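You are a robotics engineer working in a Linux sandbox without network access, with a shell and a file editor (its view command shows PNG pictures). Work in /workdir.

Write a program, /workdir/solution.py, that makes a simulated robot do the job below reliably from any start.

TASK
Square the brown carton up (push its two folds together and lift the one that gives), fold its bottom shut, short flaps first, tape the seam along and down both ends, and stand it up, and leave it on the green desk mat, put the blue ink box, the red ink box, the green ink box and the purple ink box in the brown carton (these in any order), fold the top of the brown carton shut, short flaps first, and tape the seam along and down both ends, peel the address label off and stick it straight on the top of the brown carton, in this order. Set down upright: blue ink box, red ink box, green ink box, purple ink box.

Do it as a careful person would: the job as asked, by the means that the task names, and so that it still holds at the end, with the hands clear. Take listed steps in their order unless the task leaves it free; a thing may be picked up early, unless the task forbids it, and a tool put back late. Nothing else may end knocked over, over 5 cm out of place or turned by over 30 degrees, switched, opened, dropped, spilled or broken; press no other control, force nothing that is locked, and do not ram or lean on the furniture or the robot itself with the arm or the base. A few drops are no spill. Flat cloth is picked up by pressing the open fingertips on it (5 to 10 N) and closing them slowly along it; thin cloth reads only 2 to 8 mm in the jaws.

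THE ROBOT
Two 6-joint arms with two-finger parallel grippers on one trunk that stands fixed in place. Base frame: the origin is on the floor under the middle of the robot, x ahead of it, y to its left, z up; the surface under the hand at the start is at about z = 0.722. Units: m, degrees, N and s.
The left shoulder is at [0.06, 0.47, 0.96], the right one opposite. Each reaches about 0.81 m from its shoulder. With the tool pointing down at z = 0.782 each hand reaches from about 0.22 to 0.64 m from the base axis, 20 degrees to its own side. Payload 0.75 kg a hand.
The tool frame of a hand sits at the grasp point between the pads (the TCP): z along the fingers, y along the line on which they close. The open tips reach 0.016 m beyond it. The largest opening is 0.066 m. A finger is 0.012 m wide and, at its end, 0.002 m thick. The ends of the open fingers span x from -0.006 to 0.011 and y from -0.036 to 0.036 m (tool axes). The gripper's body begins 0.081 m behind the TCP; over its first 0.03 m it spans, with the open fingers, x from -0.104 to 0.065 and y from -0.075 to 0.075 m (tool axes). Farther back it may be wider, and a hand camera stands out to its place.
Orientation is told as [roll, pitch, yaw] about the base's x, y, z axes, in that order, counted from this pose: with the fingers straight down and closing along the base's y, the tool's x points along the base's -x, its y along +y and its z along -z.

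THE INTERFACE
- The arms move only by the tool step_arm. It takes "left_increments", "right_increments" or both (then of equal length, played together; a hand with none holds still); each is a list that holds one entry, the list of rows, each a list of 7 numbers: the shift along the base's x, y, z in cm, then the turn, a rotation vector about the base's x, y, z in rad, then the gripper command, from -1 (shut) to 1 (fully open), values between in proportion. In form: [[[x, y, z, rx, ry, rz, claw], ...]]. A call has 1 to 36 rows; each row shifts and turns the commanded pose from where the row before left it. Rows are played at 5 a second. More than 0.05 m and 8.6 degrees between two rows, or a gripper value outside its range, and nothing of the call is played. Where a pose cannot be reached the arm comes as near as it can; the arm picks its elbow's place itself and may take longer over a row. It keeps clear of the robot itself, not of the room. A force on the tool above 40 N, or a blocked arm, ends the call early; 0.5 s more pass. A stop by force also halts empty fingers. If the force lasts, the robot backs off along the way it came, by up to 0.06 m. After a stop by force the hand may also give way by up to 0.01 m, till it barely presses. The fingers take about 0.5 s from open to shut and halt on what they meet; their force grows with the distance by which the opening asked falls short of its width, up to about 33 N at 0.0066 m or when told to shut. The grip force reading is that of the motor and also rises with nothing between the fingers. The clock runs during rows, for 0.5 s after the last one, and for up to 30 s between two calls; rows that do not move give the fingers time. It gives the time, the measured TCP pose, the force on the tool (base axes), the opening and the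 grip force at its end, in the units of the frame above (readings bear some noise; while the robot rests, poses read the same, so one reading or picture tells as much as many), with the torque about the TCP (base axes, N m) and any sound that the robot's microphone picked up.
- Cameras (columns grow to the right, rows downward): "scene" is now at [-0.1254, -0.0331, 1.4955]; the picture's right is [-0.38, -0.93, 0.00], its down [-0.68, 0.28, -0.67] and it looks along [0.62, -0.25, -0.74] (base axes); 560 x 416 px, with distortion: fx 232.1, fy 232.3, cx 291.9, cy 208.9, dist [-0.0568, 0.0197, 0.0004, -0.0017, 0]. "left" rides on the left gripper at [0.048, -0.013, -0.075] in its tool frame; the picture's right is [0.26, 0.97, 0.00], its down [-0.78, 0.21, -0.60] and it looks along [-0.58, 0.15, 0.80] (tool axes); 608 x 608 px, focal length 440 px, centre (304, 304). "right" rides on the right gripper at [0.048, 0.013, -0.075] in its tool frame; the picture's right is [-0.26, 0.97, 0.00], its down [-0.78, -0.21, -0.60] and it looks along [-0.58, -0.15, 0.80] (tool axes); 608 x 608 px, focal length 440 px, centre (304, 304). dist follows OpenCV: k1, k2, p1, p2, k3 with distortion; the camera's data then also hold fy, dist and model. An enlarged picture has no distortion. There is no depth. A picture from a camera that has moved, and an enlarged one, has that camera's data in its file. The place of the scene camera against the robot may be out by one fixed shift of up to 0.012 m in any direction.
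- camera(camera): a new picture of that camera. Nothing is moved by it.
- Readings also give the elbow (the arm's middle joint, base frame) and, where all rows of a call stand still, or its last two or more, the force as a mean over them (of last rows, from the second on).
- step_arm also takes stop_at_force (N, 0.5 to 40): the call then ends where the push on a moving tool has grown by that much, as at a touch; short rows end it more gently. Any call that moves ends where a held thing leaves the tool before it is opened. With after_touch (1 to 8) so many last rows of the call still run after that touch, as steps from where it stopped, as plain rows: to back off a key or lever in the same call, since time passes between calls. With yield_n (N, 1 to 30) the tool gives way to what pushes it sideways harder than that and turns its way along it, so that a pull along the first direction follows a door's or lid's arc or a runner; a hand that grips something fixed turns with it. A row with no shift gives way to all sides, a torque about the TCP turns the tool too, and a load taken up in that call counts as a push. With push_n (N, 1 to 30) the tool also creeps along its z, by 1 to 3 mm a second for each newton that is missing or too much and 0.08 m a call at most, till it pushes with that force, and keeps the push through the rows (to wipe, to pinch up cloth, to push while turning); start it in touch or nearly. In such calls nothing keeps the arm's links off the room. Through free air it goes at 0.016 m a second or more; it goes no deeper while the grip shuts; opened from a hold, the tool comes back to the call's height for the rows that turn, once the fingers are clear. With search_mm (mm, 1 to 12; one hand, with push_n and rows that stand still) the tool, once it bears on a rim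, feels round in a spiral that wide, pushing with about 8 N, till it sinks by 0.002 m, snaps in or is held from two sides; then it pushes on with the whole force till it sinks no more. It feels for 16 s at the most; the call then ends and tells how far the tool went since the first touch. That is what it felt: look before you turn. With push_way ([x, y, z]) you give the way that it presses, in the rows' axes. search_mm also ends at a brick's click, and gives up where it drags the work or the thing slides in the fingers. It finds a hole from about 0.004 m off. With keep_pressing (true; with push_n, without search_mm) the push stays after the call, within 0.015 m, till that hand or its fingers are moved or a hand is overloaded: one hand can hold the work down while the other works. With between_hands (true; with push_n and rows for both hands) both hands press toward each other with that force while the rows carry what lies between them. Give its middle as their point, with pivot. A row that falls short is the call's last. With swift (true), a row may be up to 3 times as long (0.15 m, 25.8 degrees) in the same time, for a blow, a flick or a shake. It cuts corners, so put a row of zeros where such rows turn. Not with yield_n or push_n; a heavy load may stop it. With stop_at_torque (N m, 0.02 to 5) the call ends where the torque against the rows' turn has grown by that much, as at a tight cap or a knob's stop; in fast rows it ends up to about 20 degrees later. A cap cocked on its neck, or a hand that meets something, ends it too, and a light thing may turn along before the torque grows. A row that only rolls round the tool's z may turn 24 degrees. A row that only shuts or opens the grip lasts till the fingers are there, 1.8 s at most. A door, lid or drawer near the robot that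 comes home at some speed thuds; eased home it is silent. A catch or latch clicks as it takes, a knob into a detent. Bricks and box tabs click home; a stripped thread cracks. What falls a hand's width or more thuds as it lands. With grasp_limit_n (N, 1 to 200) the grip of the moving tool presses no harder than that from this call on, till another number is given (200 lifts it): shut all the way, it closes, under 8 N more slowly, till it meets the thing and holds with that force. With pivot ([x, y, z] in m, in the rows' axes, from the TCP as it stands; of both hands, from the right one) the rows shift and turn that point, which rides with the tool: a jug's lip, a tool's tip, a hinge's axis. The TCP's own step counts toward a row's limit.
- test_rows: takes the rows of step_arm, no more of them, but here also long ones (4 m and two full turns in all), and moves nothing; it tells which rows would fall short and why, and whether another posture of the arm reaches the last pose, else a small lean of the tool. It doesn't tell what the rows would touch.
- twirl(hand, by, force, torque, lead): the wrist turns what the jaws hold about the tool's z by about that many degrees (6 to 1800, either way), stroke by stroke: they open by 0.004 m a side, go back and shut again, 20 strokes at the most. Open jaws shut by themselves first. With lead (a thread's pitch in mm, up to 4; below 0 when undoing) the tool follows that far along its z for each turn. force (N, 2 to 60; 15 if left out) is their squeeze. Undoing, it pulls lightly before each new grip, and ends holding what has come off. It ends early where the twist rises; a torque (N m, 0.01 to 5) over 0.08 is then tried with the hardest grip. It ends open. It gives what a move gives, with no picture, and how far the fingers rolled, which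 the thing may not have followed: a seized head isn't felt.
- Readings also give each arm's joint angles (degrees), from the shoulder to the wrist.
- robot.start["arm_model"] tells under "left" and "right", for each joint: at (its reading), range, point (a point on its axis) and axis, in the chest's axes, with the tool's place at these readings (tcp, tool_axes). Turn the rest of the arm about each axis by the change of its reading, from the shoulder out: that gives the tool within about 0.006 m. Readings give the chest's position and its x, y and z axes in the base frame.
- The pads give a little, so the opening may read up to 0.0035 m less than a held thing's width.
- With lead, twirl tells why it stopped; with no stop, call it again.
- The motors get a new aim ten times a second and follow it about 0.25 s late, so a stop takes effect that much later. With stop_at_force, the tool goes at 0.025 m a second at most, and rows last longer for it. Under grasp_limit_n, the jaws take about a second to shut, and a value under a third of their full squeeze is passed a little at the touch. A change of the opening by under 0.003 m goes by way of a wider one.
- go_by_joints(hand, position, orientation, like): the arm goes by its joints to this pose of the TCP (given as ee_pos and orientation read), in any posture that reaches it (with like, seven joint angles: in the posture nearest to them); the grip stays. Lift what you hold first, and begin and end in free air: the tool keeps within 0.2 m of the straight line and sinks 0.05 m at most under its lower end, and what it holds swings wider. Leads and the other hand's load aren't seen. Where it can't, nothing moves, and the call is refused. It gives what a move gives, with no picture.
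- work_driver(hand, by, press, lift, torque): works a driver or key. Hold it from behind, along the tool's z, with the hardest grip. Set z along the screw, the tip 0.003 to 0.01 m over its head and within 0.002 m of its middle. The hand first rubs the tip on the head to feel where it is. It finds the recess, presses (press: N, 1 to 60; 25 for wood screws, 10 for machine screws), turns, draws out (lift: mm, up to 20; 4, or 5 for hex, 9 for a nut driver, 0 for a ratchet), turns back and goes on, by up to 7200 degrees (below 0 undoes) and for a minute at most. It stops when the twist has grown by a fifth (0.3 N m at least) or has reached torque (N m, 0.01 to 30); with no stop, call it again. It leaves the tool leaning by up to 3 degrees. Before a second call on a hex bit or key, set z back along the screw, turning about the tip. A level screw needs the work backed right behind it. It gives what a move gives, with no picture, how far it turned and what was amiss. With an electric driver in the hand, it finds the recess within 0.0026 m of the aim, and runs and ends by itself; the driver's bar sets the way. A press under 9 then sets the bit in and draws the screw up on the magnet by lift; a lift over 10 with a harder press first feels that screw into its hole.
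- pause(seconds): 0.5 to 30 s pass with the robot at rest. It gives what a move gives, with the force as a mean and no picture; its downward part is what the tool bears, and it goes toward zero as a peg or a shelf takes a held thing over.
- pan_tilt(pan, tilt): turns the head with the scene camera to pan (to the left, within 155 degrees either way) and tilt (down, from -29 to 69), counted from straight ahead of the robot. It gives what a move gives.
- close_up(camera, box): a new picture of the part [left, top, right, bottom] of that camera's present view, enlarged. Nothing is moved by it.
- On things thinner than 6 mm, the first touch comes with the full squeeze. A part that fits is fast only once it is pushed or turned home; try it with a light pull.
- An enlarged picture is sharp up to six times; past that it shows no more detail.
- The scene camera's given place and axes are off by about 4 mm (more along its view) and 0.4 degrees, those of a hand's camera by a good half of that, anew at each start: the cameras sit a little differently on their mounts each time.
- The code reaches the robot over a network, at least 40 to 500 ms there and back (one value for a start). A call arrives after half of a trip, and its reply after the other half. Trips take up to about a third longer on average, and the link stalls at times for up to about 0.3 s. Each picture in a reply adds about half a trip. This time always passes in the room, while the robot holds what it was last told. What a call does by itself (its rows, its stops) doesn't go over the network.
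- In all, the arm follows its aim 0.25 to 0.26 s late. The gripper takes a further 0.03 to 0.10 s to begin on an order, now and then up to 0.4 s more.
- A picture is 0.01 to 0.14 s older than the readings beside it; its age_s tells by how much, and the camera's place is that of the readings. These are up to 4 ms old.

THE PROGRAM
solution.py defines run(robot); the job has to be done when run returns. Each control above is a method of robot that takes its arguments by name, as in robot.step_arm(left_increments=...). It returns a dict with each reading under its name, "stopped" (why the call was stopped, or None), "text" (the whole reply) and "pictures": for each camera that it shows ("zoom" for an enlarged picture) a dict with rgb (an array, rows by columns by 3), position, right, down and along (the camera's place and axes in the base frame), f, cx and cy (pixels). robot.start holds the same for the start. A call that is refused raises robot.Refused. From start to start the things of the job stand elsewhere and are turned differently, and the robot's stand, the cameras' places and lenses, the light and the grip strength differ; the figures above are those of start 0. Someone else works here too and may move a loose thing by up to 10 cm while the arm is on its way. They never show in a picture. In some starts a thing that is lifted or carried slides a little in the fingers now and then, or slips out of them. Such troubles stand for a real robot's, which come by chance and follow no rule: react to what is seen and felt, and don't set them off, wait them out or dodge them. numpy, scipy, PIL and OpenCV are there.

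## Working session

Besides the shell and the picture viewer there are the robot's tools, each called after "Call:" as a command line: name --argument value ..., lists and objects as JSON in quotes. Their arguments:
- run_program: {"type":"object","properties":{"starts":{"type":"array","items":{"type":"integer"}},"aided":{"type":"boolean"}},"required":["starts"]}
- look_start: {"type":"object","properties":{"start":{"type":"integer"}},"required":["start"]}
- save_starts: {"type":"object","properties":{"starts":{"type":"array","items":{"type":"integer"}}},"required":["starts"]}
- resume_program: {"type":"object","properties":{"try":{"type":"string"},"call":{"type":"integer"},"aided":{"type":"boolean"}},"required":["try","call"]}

Start 0 reads:
clock: 0.0
left_ee_pos: [0.3387, 0.0961, 1.0314]
left_orientation: [0.7, 0.7, -0.3]
left_ft_force: [-0.4, 0.5, 0.0]
left_torque: [-0.01, 0.01, 0.0]
left_finger_gap: 0.066
left_grip_force: 0.0
left_joint angles: [53.2, 22.6, 0.0, 64.1, 0.2, 94.2, 52.9]
left_elbow: [0.1621, 0.334, 1.214]
right_ee_pos: [0.3303, -0.1243, 1.0525]
right_orientation: [-0.6, 0.6, 0.4]
right_ft_force: [0.2, -0.8, -0.8]
right_torque: [-0.03, 0.01, 0.02]
right_finger_gap: 0.066
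right_grip_force: 0.1
right_joint angles: [51.9, 16.6, 0.0, 69.3, 0.1, 95.0, 51.5]
right_elbow: [0.148, -0.3577, 1.2311]
chest position: [-0.0002, 0.0, 0.96]
chest axes: [[1.0, 0.0004, 0.0], [-0.0004, 1.0, 0.0], [0.0, 0.0, 1.0]]
head pan, tilt: [-22.1, 47.6]
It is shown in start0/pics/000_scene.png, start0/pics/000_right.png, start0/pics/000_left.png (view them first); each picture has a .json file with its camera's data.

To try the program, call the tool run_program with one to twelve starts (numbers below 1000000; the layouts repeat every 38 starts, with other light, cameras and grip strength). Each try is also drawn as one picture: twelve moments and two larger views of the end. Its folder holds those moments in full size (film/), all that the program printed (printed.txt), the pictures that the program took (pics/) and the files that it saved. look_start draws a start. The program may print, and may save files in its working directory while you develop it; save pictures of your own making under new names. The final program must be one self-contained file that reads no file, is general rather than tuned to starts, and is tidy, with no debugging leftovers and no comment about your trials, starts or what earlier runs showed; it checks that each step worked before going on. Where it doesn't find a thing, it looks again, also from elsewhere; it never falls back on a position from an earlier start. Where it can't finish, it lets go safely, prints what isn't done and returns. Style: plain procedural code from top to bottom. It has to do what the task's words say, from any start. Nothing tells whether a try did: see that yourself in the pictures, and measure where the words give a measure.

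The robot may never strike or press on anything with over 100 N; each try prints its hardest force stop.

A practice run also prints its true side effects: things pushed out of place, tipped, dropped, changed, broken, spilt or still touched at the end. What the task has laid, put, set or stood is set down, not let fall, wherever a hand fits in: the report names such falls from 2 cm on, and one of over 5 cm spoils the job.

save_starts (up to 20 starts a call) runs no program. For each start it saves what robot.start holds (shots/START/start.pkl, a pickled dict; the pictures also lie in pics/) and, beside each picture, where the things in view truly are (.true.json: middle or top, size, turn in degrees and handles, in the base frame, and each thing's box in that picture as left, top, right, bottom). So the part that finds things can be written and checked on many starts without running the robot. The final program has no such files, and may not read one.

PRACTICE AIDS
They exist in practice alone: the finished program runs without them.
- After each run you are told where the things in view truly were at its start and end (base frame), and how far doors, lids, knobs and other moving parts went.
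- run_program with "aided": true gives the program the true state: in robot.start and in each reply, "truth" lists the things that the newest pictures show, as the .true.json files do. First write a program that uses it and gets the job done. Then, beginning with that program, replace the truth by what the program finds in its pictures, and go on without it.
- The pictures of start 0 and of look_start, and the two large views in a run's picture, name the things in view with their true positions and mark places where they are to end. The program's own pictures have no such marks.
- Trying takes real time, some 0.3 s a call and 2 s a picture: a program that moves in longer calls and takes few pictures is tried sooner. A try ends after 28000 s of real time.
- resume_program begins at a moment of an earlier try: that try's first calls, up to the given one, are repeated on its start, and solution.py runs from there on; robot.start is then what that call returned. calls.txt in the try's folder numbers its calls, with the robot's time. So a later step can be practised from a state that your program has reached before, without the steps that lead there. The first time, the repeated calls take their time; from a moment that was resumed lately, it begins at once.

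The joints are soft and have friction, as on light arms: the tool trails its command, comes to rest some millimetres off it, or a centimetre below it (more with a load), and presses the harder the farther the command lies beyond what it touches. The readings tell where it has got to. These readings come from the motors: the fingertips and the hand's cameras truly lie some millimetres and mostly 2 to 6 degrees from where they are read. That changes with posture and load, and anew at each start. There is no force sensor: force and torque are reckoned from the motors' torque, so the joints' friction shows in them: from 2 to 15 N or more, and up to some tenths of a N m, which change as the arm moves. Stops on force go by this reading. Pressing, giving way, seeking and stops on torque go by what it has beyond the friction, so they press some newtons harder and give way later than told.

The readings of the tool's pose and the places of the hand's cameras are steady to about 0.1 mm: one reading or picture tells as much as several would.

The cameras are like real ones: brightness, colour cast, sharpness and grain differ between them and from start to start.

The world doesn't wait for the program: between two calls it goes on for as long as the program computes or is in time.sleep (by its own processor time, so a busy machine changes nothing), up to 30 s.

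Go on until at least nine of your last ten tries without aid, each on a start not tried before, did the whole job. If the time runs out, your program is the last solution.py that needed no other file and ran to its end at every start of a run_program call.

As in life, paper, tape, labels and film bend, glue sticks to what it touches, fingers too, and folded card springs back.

```bash
cd /workdir; ls -laR . | head -50; cat start0/pics/*.json; nproc; free -g; python3 -c "import cv2, scipy, numpy, sys; print(cv2.__version__, scipy.__version__, numpy.__version__, sys.version)"
```

```text
.:
total 16
drwxr-xr-x  4 agent agent 4096 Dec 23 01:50 .
drwxr-xr-x 22 root  root  4096 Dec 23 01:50 ..
drwxr-xr-x  2 agent agent 4096 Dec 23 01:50 pics
drwxr-xr-x  3 agent agent 4096 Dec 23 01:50 start0

./pics:
total 8
drwxr-xr-x 2 agent agent 4096 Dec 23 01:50 .
drwxr-xr-x 4 agent agent 4096 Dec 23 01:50 ..

./start0:
total 12
drwxr-xr-x 3 agent agent 4096 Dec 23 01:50 .
drwxr-xr-x 4 agent agent 4096 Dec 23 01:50 ..
drwxr-xr-x 2 agent agent 4096 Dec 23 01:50 pics

./start0/pics:
total 1372
drwxr-xr-x 2 agent agent   4096 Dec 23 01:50 .
drwxr-xr-x 3 agent agent   4096 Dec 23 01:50 ..
-rw-r--r-- 1 agent agent    196 Jan  1  1970 000_left.json
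-rw-r--r-- 1 agent agent 548233 Jan  1  1970 000_left.png
-rw-r--r-- 1 agent agent    199 Jan  1  1970 000_right.json
-rw-r--r-- 1 agent agent 552317 Jan  1  1970 000_right.png
-rw-r--r-- 1 agent agent    278 Jan  1  1970 000_scene.json
-rw-r--r-- 1 agent agent 279150 Jan  1  1970 000_scene.png
{"position": [0.2917, 0.0827, 1.1061], "right": [-0.2525, 0.9675, 0.0152], "down": [0.7842, 0.1953, 0.589], "along": [0.567, 0.1606, -0.8079], "f": 439.8, "cx": 304.0, "cy": 304.0, "age_s": 0.041}{"position": [0.2832, -0.111, 1.1275], "right": [0.2484, 0.9686, -0.0131], "down": [0.7839, -0.193, 0.5902], "along": [0.5691, -0.1569, -0.8071], "f": 439.8, "cx": 304.0, "cy": 304.0, "age_s": 0.023}{"position": [-0.1254, -0.0331, 1.4955], "right": [-0.3754, -0.9269, 0.0], "down": [-0.6847, 0.2773, -0.674], "along": [0.6247, -0.253, -0.7388], "f": 232.1, "cx": 291.9, "cy": 208.9, "fy": 232.3, "dist": [-0.0568, 0.0197, 0.0004, -0.0017, 0], "model": "radial", "age_s": 0.043}2
               total        used        free      shared  buff/cache   available
Mem:               3           0           3           0           0           3
Swap:              0           0           0
4.12.0 1.16.1 2.3.5 3.13.15 (main, Aug  5 2026, 12:25:43) [GCC 15.3.0]
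```

View /workdir/start0/pics/000_scene.png

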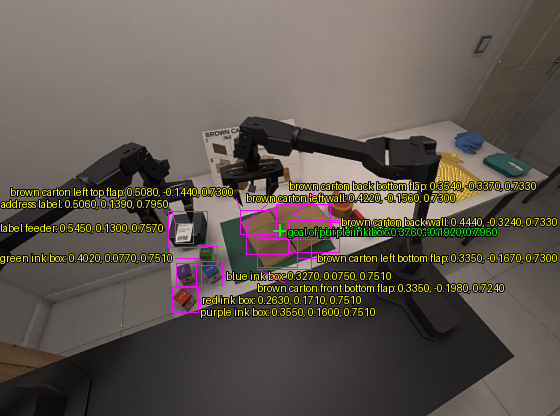

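View /workdir/start0/pics/000_right.png

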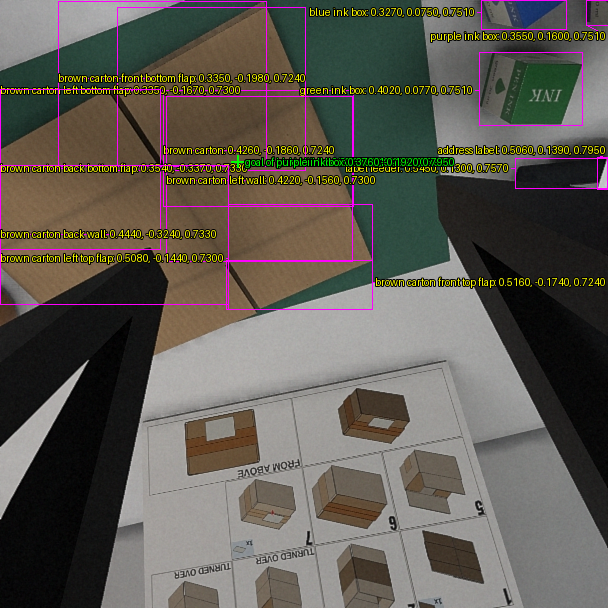

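View /workdir/start0/pics/000_left.png

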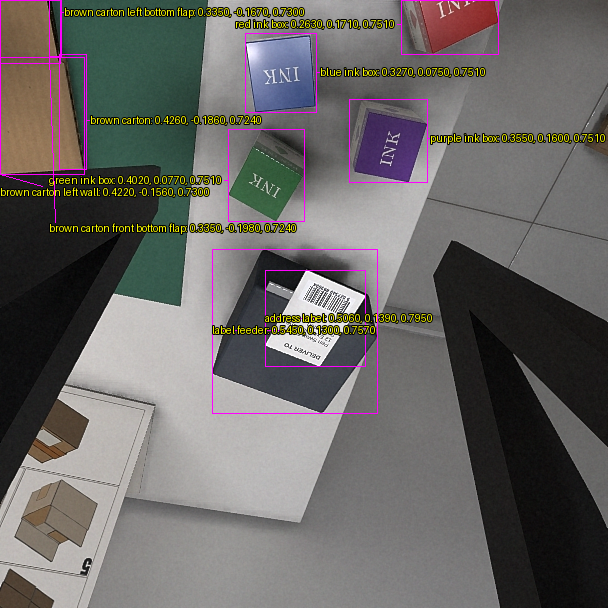

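Call:
save_starts --starts '[0,1,2,3,4,5,6,7,8,9,10,11,12,13,14,15,16,17,18,19]'

```text
shots/0: start.pkl, pics/000_scene.true.json, pics/000_right.true.json, pics/000_left.true.json
shots/1: start.pkl, pics/000_scene.true.json, pics/000_right.true.json, pics/000_left.true.json
shots/2: start.pkl, pics/000_scene.true.json, pics/000_right.true.json, pics/000_left.true.json
shots/3: start.pkl, pics/000_scene.true.json, pics/000_right.true.json, pics/000_left.true.json
shots/4: start.pkl, pics/000_scene.true.json, pics/000_right.true.json, pics/000_left.true.json
shots/5: start.pkl, pics/000_scene.true.json, pics/000_right.true.json, pics/000_left.true.json
shots/6: start.pkl, pics/000_scene.true.json, pics/000_right.true.json, pics/000_left.true.json
shots/7: start.pkl, pics/000_scene.true.json, pics/000_right.true.json, pics/000_left.true.json
shots/8: start.pkl, pics/000_scene.true.json, pics/000_right.true.json, pics/000_left.true.json
shots/9: start.pkl, pics/000_scene.true.json, pics/000_right.true.json, pics/000_left.true.json
shots/10: start.pkl, pics/000_scene.true.json, pics/000_right.true.json, pics/000_left.true.json
shots/11: start.pkl, pics/000_scene.true.json, pics/000_right.true.json, pics/000_left.true.json
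shots/12: start.pkl, pics/000_scene.true.json, pics/000_right.true.json, pics/000_left.true.json
shots/13: start.pkl, pics/000_scene.true.json, pics/000_right.true.json, pics/000_left.true.json
shots/14: start.pkl, pics/000_scene.true.json, pics/000_right.true.json, pics/000_left.true.json
shots/15: start.pkl, pics/000_scene.true.json, pics/000_right.true.json, pics/000_left.true.json
shots/16: start.pkl, pics/000_scene.true.json, pics/000_right.true.json, pics/000_left.true.json
shots/17: start.pkl, pics/000_scene.true.json, pics/000_right.true.json, pics/000_left.true.json
shots/18: start.pkl, pics/000_scene.true.json, pics/000_right.true.json, pics/000_left.true.json
shots/19: start.pkl, pics/000_scene.true.json, pics/000_right.true.json, pics/000_left.true.json
```

Call:
look_start --start 1

```text
clock: 0.0
left_ee_pos: [0.4456, 0.3505, 1.0427]
left_orientation: [0.3, 0.9, -0.1]
left_ft_force: [-0.1, 0.8, 0.9]
left_torque: [0.01, 0.0, -0.01]
left_finger_gap: 0.0659
left_grip_force: 0.0
left_joint angles: [17.2, 9.3, 0.0, 81.5, 0.0, 90.3, 17.0]
left_elbow: [0.1621, 0.4379, 1.246]
right_ee_pos: [0.3458, -0.0643, 0.9723]
right_orientation: [-0.8, 0.5, 0.3]
right_ft_force: [0.2, 0.1, 0.1]
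right_torque: [-0.01, -0.01, -0.01]
right_finger_gap: 0.0659
right_grip_force: 0.1
right_joint angles: [54.8, 29.6, 0.0, 64.1, 0.0, 87.2, 54.5]
right_elbow: [0.1747, -0.307, 1.191]
chest position: [0.0, 0.0001, 0.9601]
chest axes: [[1.0, 0.0, 0.0], [0.0, 1.0, 0.0], [0.0, 0.0, 1.0]]
head pan, tilt: [6.3, 58.9]
pictures: runs/002_start1/pics/000_scene.png, runs/002_start1/pics/000_right.png, runs/002_start1/pics/000_left.png
```

```bash
cd /workdir; ls shots/0 shots/0/pics; cat shots/0/pics/000_scene.true.json | python3 -m json.tool --compact | sed 's/},/},\n/g'; python3 -c "
import pickle
d=pickle.load(open('shots/0/start.pkl','rb'))
for k,v in d.items():
    if k=='pictures': print(k,{a:list(b.keys()) for a,b in v.items()})
    else: print(k,':',v)
"
```

```text
shots/0:
pics
start.pkl

shots/0/pics:
000_left.json
000_left.png
000_left.true.json
000_right.json
000_right.png
000_right.true.json
000_scene.json
000_scene.png
000_scene.true.json
{"time_s":0.0,"things":[{"name":"brown carton","centre":[0.426,-0.186,0.724],"size":[0.2,0.111,0.004],"yaw":-82.0,"tilt":0,"foot_top_z":[0.722,0.725]},
{"name":"green desk mat","top":[0.42,-0.19,0.722],"size":[0.4,0.3],"yaw":-90.0},
{"name":"blue ink box","centre":[0.327,0.075,0.751],"size":[0.042,0.042,0.062],"yaw":-72.0,"tilt":0,"foot_top_z":[0.72,0.782],"box":[201,261,222,285]},
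{"name":"brown carton inside","top":[0.376,-0.192,0.795],"size":[0.188,0.128],"yaw":-82.0},
{"name":"red ink box","centre":[0.263,0.171,0.751],"size":[0.042,0.042,0.062],"yaw":127.0,"tilt":0,"foot_top_z":[0.72,0.782],"box":[172,287,198,312]},
{"name":"green ink box","centre":[0.402,0.077,0.751],"size":[0.042,0.042,0.062],"yaw":-108.0,"tilt":0,"foot_top_z":[0.72,0.782],"box":[199,246,217,265]},
{"name":"purple ink box","centre":[0.355,0.16,0.751],"size":[0.042,0.042,0.062],"yaw":-178.0,"tilt":0,"foot_top_z":[0.72,0.782],"box":[176,263,196,286]},
{"name":"address label","centre":[0.506,0.139,0.795],"size":[0.055,0.085,0.0],"yaw":-103.0,"tilt":0,"foot_top_z":[0.794,0.796],"box":[175,223,193,243]},
{"name":"brown carton left bottom flap","centre":[0.335,-0.167,0.73],"handles":[[0.311,-0.193,0.731]],"moves":"turns","axis":[0.13,-0.99,0.03],"pivot":[0.37,-0.163,0.73],"now":0.0,"shut_open":[90.0,0.0],"box":[257,238,297,267]},
{"name":"brown carton left wall","centre":[0.422,-0.156,0.73],"moves":"turns","axis":[-0.99,-0.13,0.0],"pivot":[0.431,-0.225,0.731],"now":2.0,"shut_open":[90.0,0.0],"box":[246,221,288,254]},
{"name":"brown carton front bottom flap","centre":[0.335,-0.198,0.724],"handles":[[0.304,-0.169,0.724]],"moves":"turns","axis":[-0.13,0.99,0.0],"pivot":[0.37,-0.193,0.724],"now":0.0,"shut_open":[90.0,0.0],"box":[257,239,311,269]},
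{"name":"label feeder","centre":[0.545,0.13,0.757],"size":[0.12,0.118,0.075],"yaw":-103.0,"tilt":0,"foot_top_z":[0.72,0.795],"box":[168,211,207,247]},
{"name":"brown carton left top flap","centre":[0.508,-0.144,0.73],"handles":[[0.535,-0.141,0.73]],"moves":"turns","axis":[-0.13,0.99,-0.03],"pivot":[0.473,-0.149,0.73],"now":0.0,"shut_open":[90.0,0.0],"box":[240,210,276,234]},
{"name":"brown carton front top flap","centre":[0.516,-0.174,0.724],"handles":[[0.543,-0.17,0.724]],"moves":"turns","axis":[0.13,-0.99,0.0],"pivot":[0.481,-0.178,0.724],"now":0.0,"shut_open":[90.0,0.0]},
{"name":"brown carton back bottom flap","centre":[0.354,-0.337,0.733],"handles":[[0.331,-0.372,0.733]],"moves":"turns","axis":[0.13,-0.99,0.0],"pivot":[0.389,-0.332,0.733],"now":0.0,"shut_open":[90.0,0.0],"box":[289,220,339,252]},
{"name":"brown carton back wall","centre":[0.444,-0.324,0.733],"moves":"turns","axis":[-0.99,-0.13,0.0],"pivot":[0.457,-0.424,0.731],"now":178.0,"shut_open":[90.0,0.0],"box":[276,204,330,239]}]}
stopped : None
text : clock: 0.0
left_ee_pos: [0.3387, 0.0961, 1.0314]
left_orientation: [0.7, 0.7, -0.3]
left_ft_force: [-0.4, 0.5, 0.0]
left_torque: [-0.01, 0.01, 0.0]
left_finger_gap: 0.066
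left_grip_force: 0.0
left_joint angles: [53.2, 22.6, 0.0, 64.1, 0.2, 94.2, 52.9]
left_elbow: [0.1621, 0.334, 1.214]
right_ee_pos: [0.3303, -0.1243, 1.0525]
right_orientation: [-0.6, 0.6, 0.4]
right_ft_force: [0.2, -0.8, -0.8]
right_torque: [-0.03, 0.01, 0.02]
right_finger_gap: 0.066
right_grip_force: 0.1
right_joint angles: [51.9, 16.6, 0.0, 69.3, 0.1, 95.0, 51.5]
right_elbow: [0.148, -0.3577, 1.2311]
chest position: [-0.0002, 0.0, 0.96]
chest axes: [[1.0, 0.0004, 0.0], [-0.0004, 1.0, 0.0], [0.0, 0.0, 1.0]]
head pan, tilt: [-22.1, 47.6]
clock : 0.0
left_ee_pos : [0.3387, 0.0961, 1.0314]
left_orientation : [0.7, 0.7, -0.3]
left_ft_force : [-0.4, 0.5, 0.0]
left_torque : [-0.01, 0.01, 0.0]
left_finger_gap : 0.066
left_grip_force : 0.0
left_joint angles : [53.2, 22.6, 0.0, 64.1, 0.2, 94.2, 52.9]
left_elbow : [0.1621, 0.334, 1.214]
right_ee_pos : [0.3303, -0.1243, 1.0525]
right_orientation : [-0.6, 0.6, 0.4]
right_ft_force : [0.2, -0.8, -0.8]
right_torque : [-0.03, 0.01, 0.02]
right_finger_gap : 0.066
right_grip_force : 0.1
right_joint angles : [51.9, 16.6, 0.0, 69.3, 0.1, 95.0, 51.5]
right_elbow : [0.148, -0.3577, 1.2311]
chest position : [-0.0002, 0.0, 0.96]
chest axes : [[1.0, 0.0004, 0.0], [-0.0004, 1.0, 0.0], [0.0, 0.0, 1.0]]
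head pan, tilt : [-22.1, 47.6]
pictures {'scene': ['position', 'right', 'down', 'along', 'f', 'cx', 'cy', 'fy', 'dist', 'model', 'age_s', 'rgb'], 'right': ['position', 'right', 'down', 'along', 'f', 'cx', 'cy', 'age_s', 'rgb'], 'left': ['position', 'right', 'down', 'along', 'f', 'cx', 'cy', 'age_s', 'rgb']}
arm_model : {'left': {'at': [53.21, 22.61, 0.0, 64.13, 0.17, 94.21, 52.89], 'range': [[-175.0, 175.0], [-104.0, 70.0], [0.0, 0.0], [2.0, 178.0], [-175.0, 175.0], [-105.0, 126.0], [-175.0, 175.0]], 'point': [[0.06, 0.47, -0.0481], [0.06, 0.47, 0.0], [0.06, 0.47, 0.0], [0.162, 0.3336, 0.254], [0.2816, 0.1737, 0.2654], [0.3414, 0.0937, 0.2711], [0.3401, 0.095, 0.1664]], 'axis': [[0.0, 0.0, -1.0], [0.8008, 0.5989, 0.0], [0.0, 0.0, 0.0], [0.8008, 0.5989, 0.0], [-0.5979, 0.7995, -0.0568], [0.8009, 0.5988, -0.003], [0.0124, -0.0116, 0.9999]], 'slides': [False, False, False, False, False, False, False], 'tcp': [0.339, 0.0961, 0.0714], 'tool_axes': [[-0.9999, 0.0049, 0.0117], [0.0051, 0.9999, 0.0115], [-0.0116, 0.0116, -0.9999]]}, 'right': {'at': [51.94, 16.56, 0.0, 69.29, 0.09, 95.05, 51.54], 'range': [[-175.0, 175.0], [-104.0, 70.0], [0.0, 0.0], [2.0, 178.0], [-175.0, 175.0], [-105.0, 126.0], [-175.0, 175.0]], 'point': [[0.06, -0.47, -0.048], [0.06, -0.47, 0.0], [0.06, -0.47, 0.0], [0.1479, -0.3577, 0.2706], [0.2709, -0.2007, 0.2851], [0.3324, -0.1221, 0.2923], [0.3312, -0.1233, 0.1876]], 'axis': [[0.0, 0.0, 1.0], [-0.7874, 0.6165, 0.0], [0.0, 0.0, 0.0], [-0.7874, 0.6165, 0.0], [0.6149, 0.7853, 0.0724], [-0.7874, 0.6164, 0.0015], [-0.0109, -0.0114, -0.9999]], 'slides': [False, False, False, False, False, False, False], 'tcp': [0.3303, -0.1244, 0.0926], 'tool_axes': [[-0.9999, -0.0063, 0.0101], [-0.0064, 0.9999, -0.0113], [-0.0101, -0.0114, -0.9999]]}}
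```

Call:
save_starts --starts '[20,21,22,23,24,25,26,27,28,29,30,31,32,33,34,35,36,37]'

```text
shots/20: start.pkl, pics/000_scene.true.json, pics/000_right.true.json, pics/000_left.true.json
shots/21: start.pkl, pics/000_scene.true.json, pics/000_right.true.json, pics/000_left.true.json
shots/22: start.pkl, pics/000_scene.true.json, pics/000_right.true.json, pics/000_left.true.json
shots/23: start.pkl, pics/000_scene.true.json, pics/000_right.true.json, pics/000_left.true.json
shots/24: start.pkl, pics/000_scene.true.json, pics/000_right.true.json, pics/000_left.true.json
shots/25: start.pkl, pics/000_scene.true.json, pics/000_right.true.json, pics/000_left.true.json
shots/26: start.pkl, pics/000_scene.true.json, pics/000_right.true.json, pics/000_left.true.json
shots/27: start.pkl, pics/000_scene.true.json, pics/000_right.true.json, pics/000_left.true.json
shots/28: start.pkl, pics/000_scene.true.json, pics/000_right.true.json, pics/000_left.true.json
shots/29: start.pkl, pics/000_scene.true.json, pics/000_right.true.json, pics/000_left.true.json
shots/30: start.pkl, pics/000_scene.true.json, pics/000_right.true.json, pics/000_left.true.json
shots/31: start.pkl, pics/000_scene.true.json, pics/000_right.true.json, pics/000_left.true.json
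shots/32: start.pkl, pics/000_scene.true.json, pics/000_right.true.json, pics/000_left.true.json
shots/33: start.pkl, pics/000_scene.true.json, pics/000_right.true.json, pics/000_left.true.json
shots/34: start.pkl, pics/000_scene.true.json, pics/000_right.true.json, pics/000_left.true.json
shots/35: start.pkl, pics/000_scene.true.json, pics/000_right.true.json, pics/000_left.true.json
shots/36: start.pkl, pics/000_scene.true.json, pics/000_right.true.json, pics/000_left.true.json
shots/37: start.pkl, pics/000_scene.true.json, pics/000_right.true.json, pics/000_left.true.json
```

View /workdir/runs/002_start1/pics/000_scene.png

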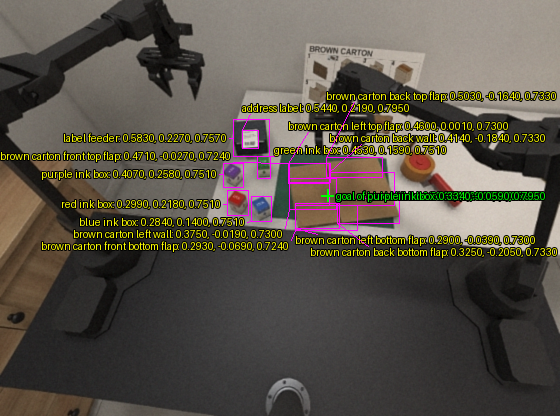

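```bash
cd /workdir; mkdir -p tools; cat > tools/summ.py <<'E'
import json,glob,pickle,numpy as np
from PIL import Image
names=set()
for s in range(38):
    th={}
    for c in ['scene','left','right']:
        for t in json.load(open(f'shots/{s}/pics/000_{c}.true.json'))['things']:
            th[t['name']]=t; names.add(t['name'])
    def g(n):
        t=th.get(n)
        if not t: return '-'
        return f"{t.get('centre',t.get('top'))} {t.get('yaw')}"
    print(s,'C',g('brown carton'),th['brown carton']['size'],th['brown carton inside']['size'],'M',g('green desk mat'),th['green desk mat']['size'],'F',g('label feeder'),[ (n,g(n),th[n].get('size')) for n in th if 'tape' in n], [n[:3] for n in th if 'ink' in n])
print(names)
ims=[Image.open(f'shots/{s}/pics/000_scene.png') for s in range(12)]
W=Image.new('RGB',(560*3,416*4))
for i,im in enumerate(ims): W.paste(im,(560*(i%3),416*(i//3)))
W.save('pics/m.png')
E
python3 tools/summ.py
```

```text
0 C [0.426, -0.186, 0.724] -82.0 [0.2, 0.111, 0.004] [0.188, 0.128] M [0.42, -0.19, 0.722] -90.0 [0.4, 0.3] F [0.545, 0.13, 0.757] -103.0 [] ['blu', 'red', 'gre', 'pur']Traceback (most recent call last):
  File "/workdir/tools/summ.py", line 13, in <module>
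    print(s,'C',g('brown carton'),th['brown carton']['size'],th['brown carton inside']['size'],'M',g('green desk mat'),th['green desk mat']['size'],'F',g('label feeder'),[ (n,g(n),th[n].get('size')) for n in th if 'tape' in n], [n[:3] for n in th if 'ink' in n])
                                  ~~^^^^^^^^^^^^^^^^
KeyError: 'brown carton'
```

View /workdir/pics/m.png

```text
The path /workdir/pics/m.png does not exist. Please provide a valid path.
```

```bash
cd /workdir; sed -i "s/th\['brown carton'\]\['size'\],th\['brown carton inside'\]\['size'\]/th.get('brown carton',{}).get('size'),th.get('brown carton inside',{}).get('size'),g('brown carton inside')/; s/th\['green desk mat'\]\['size'\]/th.get('green desk mat',{}).get('size')/" tools/summ.py; python3 tools/summ.py
```

```text
0 C [0.426, -0.186, 0.724] -82.0 [0.2, 0.111, 0.004] [0.188, 0.128] [0.376, -0.192, 0.795] -82.0 M [0.42, -0.19, 0.722] -90.0 [0.4, 0.3] F [0.545, 0.13, 0.757] -103.0 [] ['blu', 'red', 'gre', 'pur']
1 C - None [0.188, 0.128] [0.334, -0.059, 0.795] -77.0 M [0.42, -0.09, 0.722] -90.0 [0.4, 0.3] F [0.583, 0.227, 0.757] -78.0 [] ['blu', 'red', 'gre', 'pur']
2 C [0.465, -0.07, 0.724] -90.0 [0.2, 0.111, 0.004] [0.188, 0.128] [0.415, -0.07, 0.795] -90.0 M [0.47, -0.14, 0.722] -90.0 [0.4, 0.3] F - [] ['blu', 'red', 'gre', 'pur']
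3 C [0.39, -0.138, 0.724] -97.0 [0.2, 0.111, 0.004] [0.188, 0.128] [0.341, -0.132, 0.795] -97.0 M [0.42, -0.19, 0.722] -90.0 [0.4, 0.3] F - [] ['blu', 'red', 'gre', 'pur']
4 C [0.514, -0.204, 0.724] -72.0 [0.2, 0.111, 0.004] [0.188, 0.128] [0.467, -0.22, 0.795] -72.0 M [0.47, -0.24, 0.722] -90.0 [0.4, 0.3] F [0.589, 0.044, 0.757] -100.0 [] ['blu', 'red', 'gre', 'pur']
5 C [0.449, -0.151, 0.724] -104.0 [0.2, 0.111, 0.004] [0.188, 0.128] [0.401, -0.139, 0.795] -104.0 M [0.42, -0.14, 0.722] -90.0 [0.4, 0.3] F [0.567, 0.192, 0.757] -89.0 [] ['blu', 'red', 'gre', 'pur']
6 C [0.406, -0.086, 0.724] -84.0 [0.2, 0.111, 0.004] [0.188, 0.128] [0.357, -0.091, 0.795] -84.0 M [0.42, -0.14, 0.722] -90.0 [0.4, 0.3] F - [] ['blu', 'red', 'gre', 'pur']
7 C [0.444, -0.151, 0.724] -83.0 [0.2, 0.111, 0.004] [0.188, 0.128] [0.394, -0.156, 0.795] -83.0 M [0.42, -0.19, 0.722] -90.0 [0.4, 0.3] F [0.551, 0.131, 0.757] -95.0 [] ['blu', 'red', 'gre', 'pur']
8 C [0.39, -0.207, 0.724] -110.0 [0.2, 0.111, 0.004] [0.188, 0.128] [0.343, -0.19, 0.795] -110.0 M [0.37, -0.19, 0.722] -90.0 [0.4, 0.3] F - [] ['blu', 'red', 'gre', 'pur']
9 C [0.415, -0.12, 0.724] -90.0 [0.2, 0.111, 0.004] [0.188, 0.128] [0.365, -0.12, 0.795] -90.0 M [0.42, -0.19, 0.722] -90.0 [0.4, 0.3] F [0.546, 0.11, 0.757] -90.0 [] ['blu', 'red', 'gre', 'pur']
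10 C - None [0.188, 0.128] [0.418, -0.094, 0.795] -111.0 M [0.47, -0.14, 0.722] -90.0 [0.4, 0.3] F [0.651, 0.182, 0.757] -96.0 [] ['blu', 'red', 'gre', 'pur']
11 C [0.534, -0.275, 0.724] -119.0 [0.2, 0.111, 0.004] [0.188, 0.128] [0.491, -0.25, 0.795] -119.0 M [0.52, -0.24, 0.722] -90.0 [0.4, 0.3] F [0.651, 0.052, 0.757] -104.0 [] ['blu', 'red', 'gre', 'pur']
12 C - None [0.188, 0.128] [0.377, -0.052, 0.795] -70.0 M [0.42, -0.09, 0.722] -90.0 [0.4, 0.3] F [0.572, 0.23, 0.757] -82.0 [] ['blu', 'red', 'gre', 'pur']
13 C [0.4, -0.115, 0.724] -92.0 [0.2, 0.111, 0.004] [0.188, 0.128] [0.35, -0.113, 0.795] -92.0 M [0.47, -0.14, 0.722] -90.0 [0.4, 0.3] F [0.684, 0.148, 0.757] -81.0 [] ['blu', 'red', 'gre', 'pur']
14 C [0.363, -0.078, 0.724] -82.0 [0.2, 0.111, 0.004] [0.188, 0.128] [0.313, -0.085, 0.795] -82.0 M [0.42, -0.09, 0.722] -90.0 [0.4, 0.3] F - [] ['blu', 'red', 'gre', 'pur']
15 C [0.468, -0.119, 0.724] -75.0 [0.2, 0.111, 0.004] [0.188, 0.128] [0.42, -0.131, 0.795] -75.0 M [0.47, -0.14, 0.722] -90.0 [0.4, 0.3] F - [] ['blu', 'red', 'gre', 'pur']
16 C [0.438, -0.082, 0.724] -100.0 [0.2, 0.111, 0.004] [0.188, 0.128] [0.389, -0.074, 0.795] -100.0 M [0.47, -0.14, 0.722] -90.0 [0.4, 0.3] F - [] ['blu', 'red', 'gre', 'pur']
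17 C [0.414, -0.122, 0.724] -70.0 [0.2, 0.111, 0.004] [0.188, 0.128] [0.367, -0.139, 0.795] -70.0 M [0.42, -0.19, 0.722] -90.0 [0.4, 0.3] F [0.583, 0.12, 0.757] -108.0 [] ['blu', 'red', 'gre', 'pur']
18 C [0.472, -0.085, 0.724] -96.0 [0.2, 0.111, 0.004] [0.188, 0.128] [0.423, -0.08, 0.795] -96.0 M [0.47, -0.09, 0.722] -90.0 [0.4, 0.3] F - [] ['blu', 'red', 'gre', 'pur']
19 C [0.459, -0.204, 0.724] -87.0 [0.2, 0.111, 0.004] [0.188, 0.128] [0.409, -0.207, 0.795] -87.0 M [0.47, -0.24, 0.722] -90.0 [0.4, 0.3] F - [] ['blu', 'red', 'gre', 'pur']
20 C [0.415, -0.135, 0.724] -91.0 [0.2, 0.111, 0.004] [0.188, 0.128] [0.366, -0.134, 0.795] -91.0 M [0.47, -0.14, 0.722] -90.0 [0.4, 0.3] F - [] ['blu', 'red', 'gre', 'pur']
21 C - None [0.188, 0.128] [0.399, -0.305, 0.795] -24.0 M [0.42, -0.24, 0.722] -90.0 [0.4, 0.3] F [0.538, 0.037, 0.757] -93.0 [] ['blu', 'red', 'gre', 'pur']
22 C [0.46, -0.126, 0.724] -116.0 [0.2, 0.111, 0.004] [0.188, 0.128] [0.416, -0.104, 0.795] -116.0 M [0.42, -0.19, 0.722] -90.0 [0.4, 0.3] F [0.546, 0.11, 0.757] -90.0 [] ['blu', 'red', 'gre', 'pur']
23 C [0.431, -0.134, 0.724] -75.0 [0.2, 0.111, 0.004] [0.188, 0.128] [0.383, -0.147, 0.795] -75.0 M [0.47, -0.14, 0.722] -90.0 [0.4, 0.3] F - [] ['blu', 'red', 'gre', 'pur']
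24 C [0.431, -0.092, 0.724] -78.0 [0.2, 0.111, 0.004] [0.188, 0.128] [0.383, -0.102, 0.795] -78.0 M [0.42, -0.09, 0.722] -90.0 [0.4, 0.3] F - [] ['blu', 'red', 'gre', 'pur']
25 C [0.495, -0.052, 0.724] -84.0 [0.2, 0.111, 0.004] [0.188, 0.128] [0.445, -0.058, 0.795] -84.0 M [0.52, -0.09, 0.722] -90.0 [0.4, 0.3] F [0.67, 0.22, 0.757] -69.0 [] ['blu', 'red', 'gre', 'pur']
26 C [0.372, -0.27, 0.724] -93.0 [0.2, 0.111, 0.004] [0.188, 0.128] [0.322, -0.268, 0.795] -93.0 M [0.42, -0.24, 0.722] -90.0 [0.4, 0.3] F - [] ['blu', 'red', 'gre', 'pur']
27 C [0.451, -0.044, 0.724] -108.0 [0.2, 0.111, 0.004] [0.188, 0.128] [0.404, -0.029, 0.795] -108.0 M [0.42, -0.09, 0.722] -90.0 [0.4, 0.3] F [0.622, 0.215, 0.757] -107.0 [] ['blu', 'red', 'gre', 'pur']
28 C [0.449, -0.015, 0.724] -97.0 [0.2, 0.111, 0.004] [0.188, 0.128] [0.399, -0.009, 0.795] -97.0 M [0.42, -0.09, 0.722] -90.0 [0.4, 0.3] F [0.572, 0.237, 0.757] -86.0 [] ['blu', 'red', 'gre', 'pur']
29 C - None [0.188, 0.128] [0.465, -0.188, 0.795] -119.0 M [0.47, -0.24, 0.722] -90.0 [0.4, 0.3] F [0.652, 0.063, 0.757] -88.0 [] ['blu', 'red', 'gre', 'pur']
30 C [0.491, -0.173, 0.724] -97.0 [0.2, 0.111, 0.004] [0.188, 0.128] [0.442, -0.167, 0.795] -97.0 M [0.47, -0.24, 0.722] -90.0 [0.4, 0.3] F - [] ['blu', 'red', 'gre', 'pur']
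31 C [0.407, -0.149, 0.724] -59.0 [0.2, 0.111, 0.004] [0.188, 0.128] [0.365, -0.175, 0.795] -59.0 M [0.42, -0.19, 0.722] -90.0 [0.4, 0.3] F - [] ['blu', 'red', 'gre', 'pur']
32 C [0.465, -0.07, 0.724] -90.0 [0.2, 0.111, 0.004] [0.188, 0.128] [0.415, -0.07, 0.795] -90.0 M [0.47, -0.14, 0.722] -90.0 [0.4, 0.3] F [0.596, 0.16, 0.757] -90.0 [] ['blu', 'red', 'gre', 'pur']
33 C [0.454, -0.188, 0.724] -88.0 [0.2, 0.111, 0.004] [0.188, 0.128] [0.405, -0.19, 0.795] -88.0 M [0.47, -0.19, 0.722] -90.0 [0.4, 0.3] F - [] ['blu', 'red', 'gre', 'pur']
34 C [0.54, -0.207, 0.724] -117.0 [0.2, 0.111, 0.004] [0.188, 0.128] [0.496, -0.185, 0.795] -117.0 M [0.52, -0.24, 0.722] -90.0 [0.4, 0.3] F - [] ['blu', 'red', 'gre', 'pur']
35 C - None [0.188, 0.128] [0.322, -0.198, 0.795] -92.0 M [0.42, -0.19, 0.722] -90.0 [0.4, 0.3] F - [('red tape gun', '[0.49, -0.513, 0.749] 9.0', [0.307, 0.125, 0.058])] ['blu', 'red', 'gre', 'pur']
36 C [0.47, -0.199, 0.724] -100.0 [0.2, 0.111, 0.004] [0.188, 0.128] [0.422, -0.191, 0.795] -100.0 M [0.42, -0.19, 0.722] -90.0 [0.4, 0.3] F [0.526, 0.128, 0.757] -104.0 [] ['blu', 'red', 'gre', 'pur']
37 C [0.449, -0.033, 0.724] -91.0 [0.2, 0.111, 0.004] [0.188, 0.128] [0.4, -0.032, 0.795] -91.0 M [0.42, -0.09, 0.722] -90.0 [0.4, 0.3] F [0.633, 0.221, 0.757] -67.0 [] ['blu', 'red', 'gre', 'pur']
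{'red tape gun', 'brown carton front bottom flap', 'blue ink box', 'brown carton inside', 'brown carton back top flap', 'red ink box', 'green desk mat', 'brown carton left bottom flap', 'purple ink box', 'brown carton', 'brown carton left wall', 'label feeder', 'brown carton front top flap', 'address label', 'brown carton back bottom flap', 'brown carton back wall', 'green ink box', 'brown carton left top flap'}
```

View /workdir/pics/m.png

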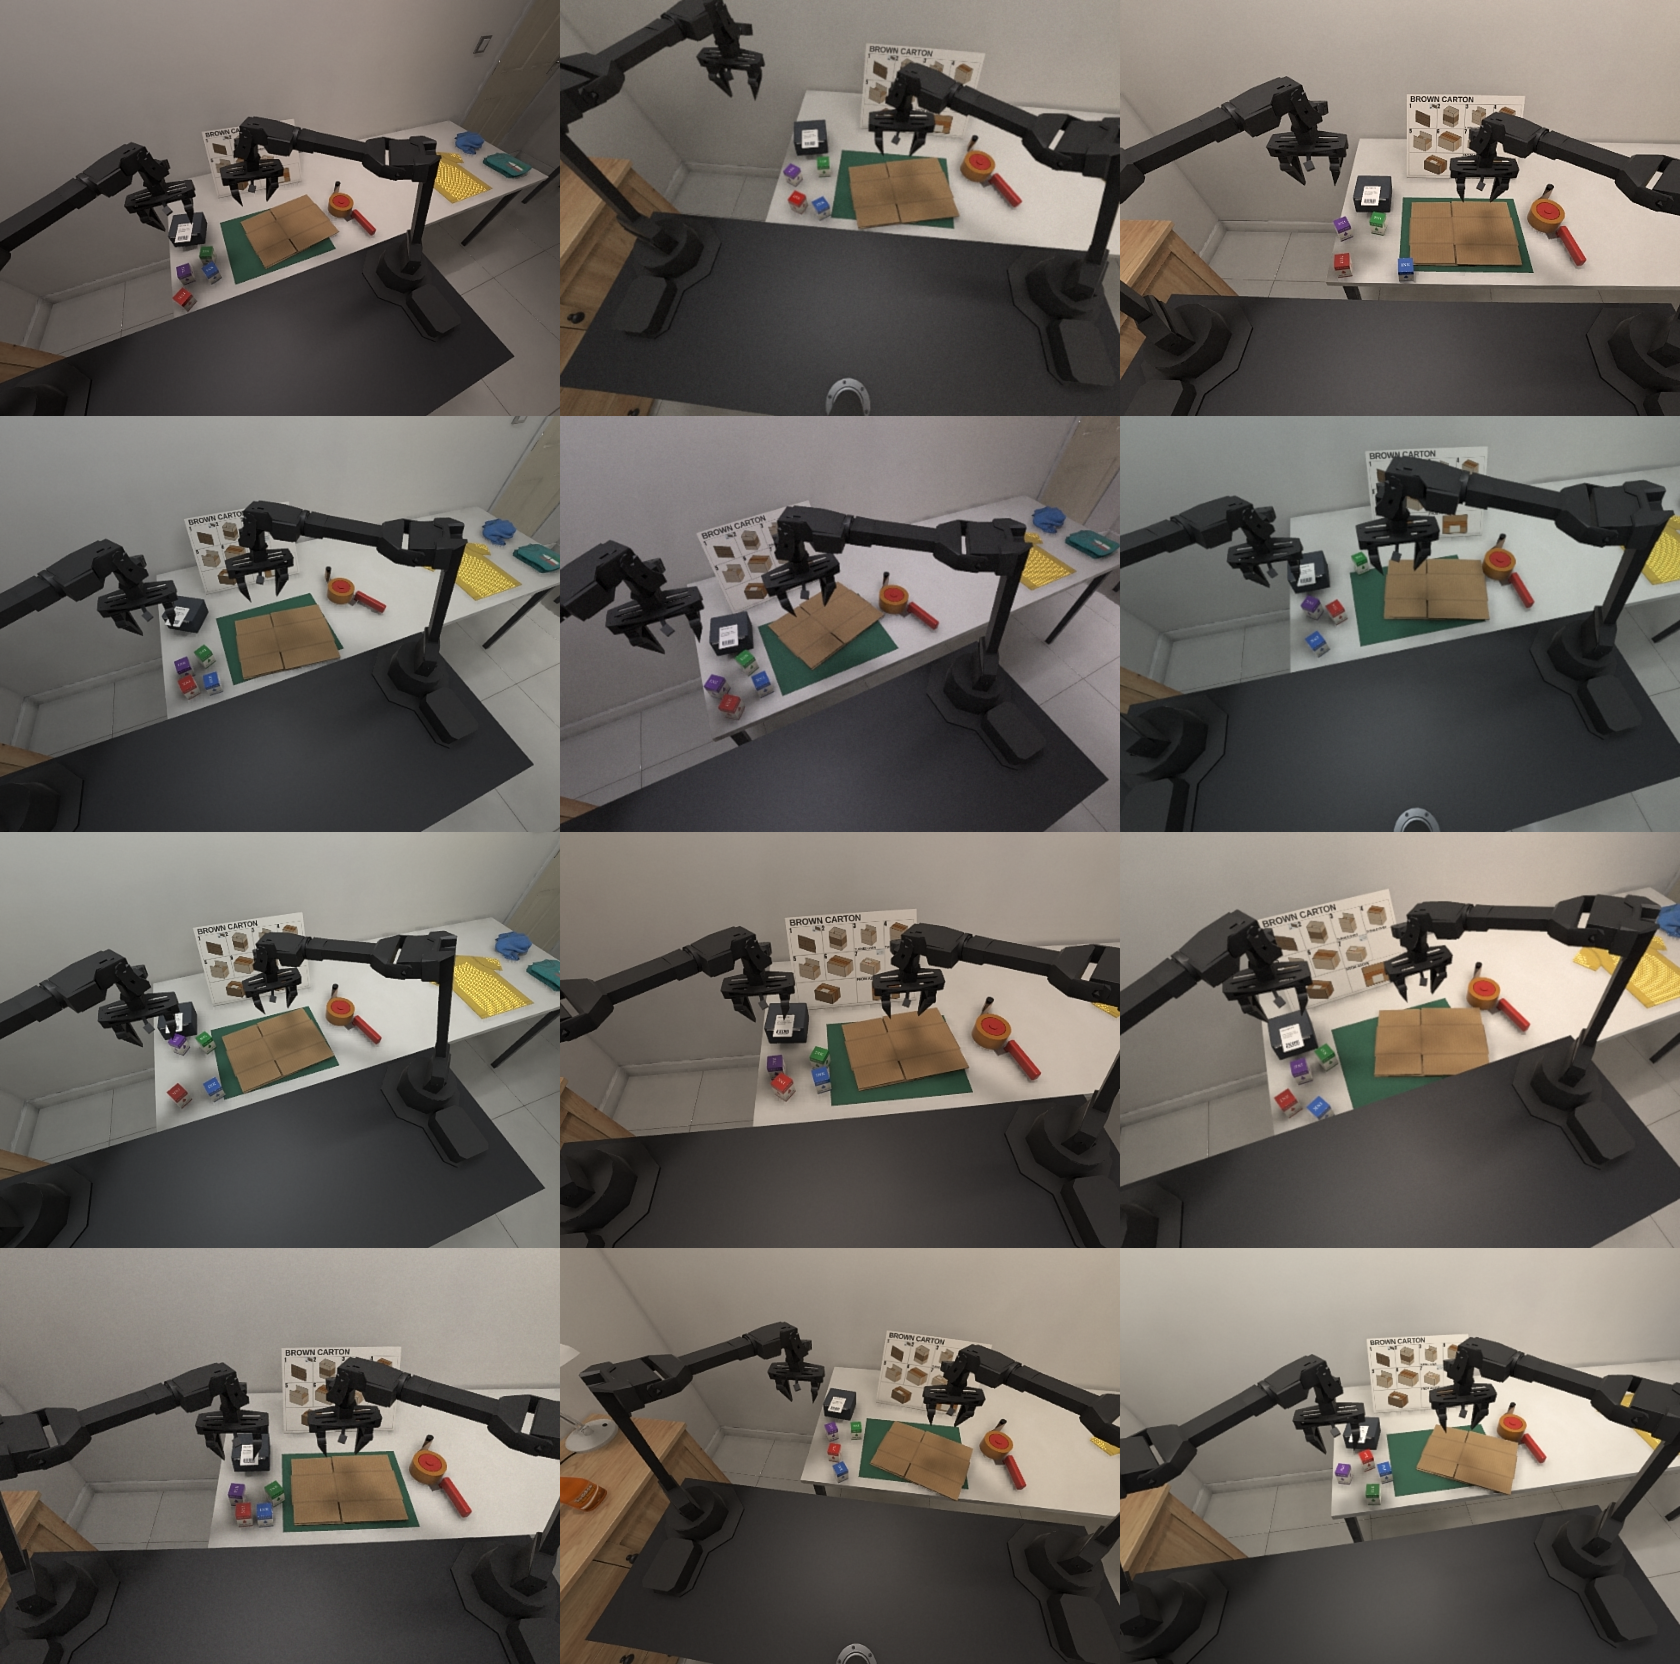

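```bash
cd /workdir; cat > solution.py <<'E'
import numpy as np, os, json
from PIL import Image
def proj(p,X):
    d=np.array(X)-p['position']; z=d@p['along']; x=d@p['right']/z; y=d@p['down']/z
    return p['cx']+p['f']*x, p['cy']+p['f']*y
def run(robot):
    print(os.getcwd(), os.listdir('.'))
    s=robot.start
    print(s.get('truth'))
    def mv(l,r):
        nonlocal s
        dl=(np.array(l)-s['left_ee_pos'])*100; dr=(np.array(r)-s['right_ee_pos'])*100
        n=int(max(np.linalg.norm(dl),np.linalg.norm(dr))/4)+1
        s=robot.step_arm(left_increments=[[list(dl/n)+[0,0,0,1]]*n],right_increments=[[list(dr/n)+[0,0,0,1]]*n])
        print(s['text'], list(s.keys()), list(s['pictures']))
    mv([0.3,0.5,1.1],[0.3,-0.75,1.1])
    r=robot.pan_tilt(pan=-10,tilt=50)
    print(r['text'], list(r['pictures']))
    r=robot.camera(camera='scene')
    print(r['text'], r.get('truth'))
    p=r['pictures']['scene']
    for X,w in [([0.75,-0.19,0.87],70),([0.45,-0.5,0.75],50),([0.546,0.11,0.77],30),([0.42,-0.19,0.72],80),([0.35,0.1,0.75],45)]:
        u,v=proj(p,X)
        r=robot.close_up(camera='scene',box=[int(u-w),int(v-w),int(u+w),int(v+w)])
        print(r['text'],{k:(v.shape if k=='rgb' else v) for k,v in r['pictures']['zoom'].items()})
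    mv([0.5,0.11,0.9],[0.45,-0.5,0.95])
    r=robot.camera(camera='left')
    r=robot.camera(camera='right'); print(r.get('truth'))
    mv([0.45,0.11,0.85],[0.55,-0.45,0.87])
    r=robot.camera(camera='left')
    r=robot.camera(camera='right'); print(r.get('truth'))
E
```

```text
(no output)
```

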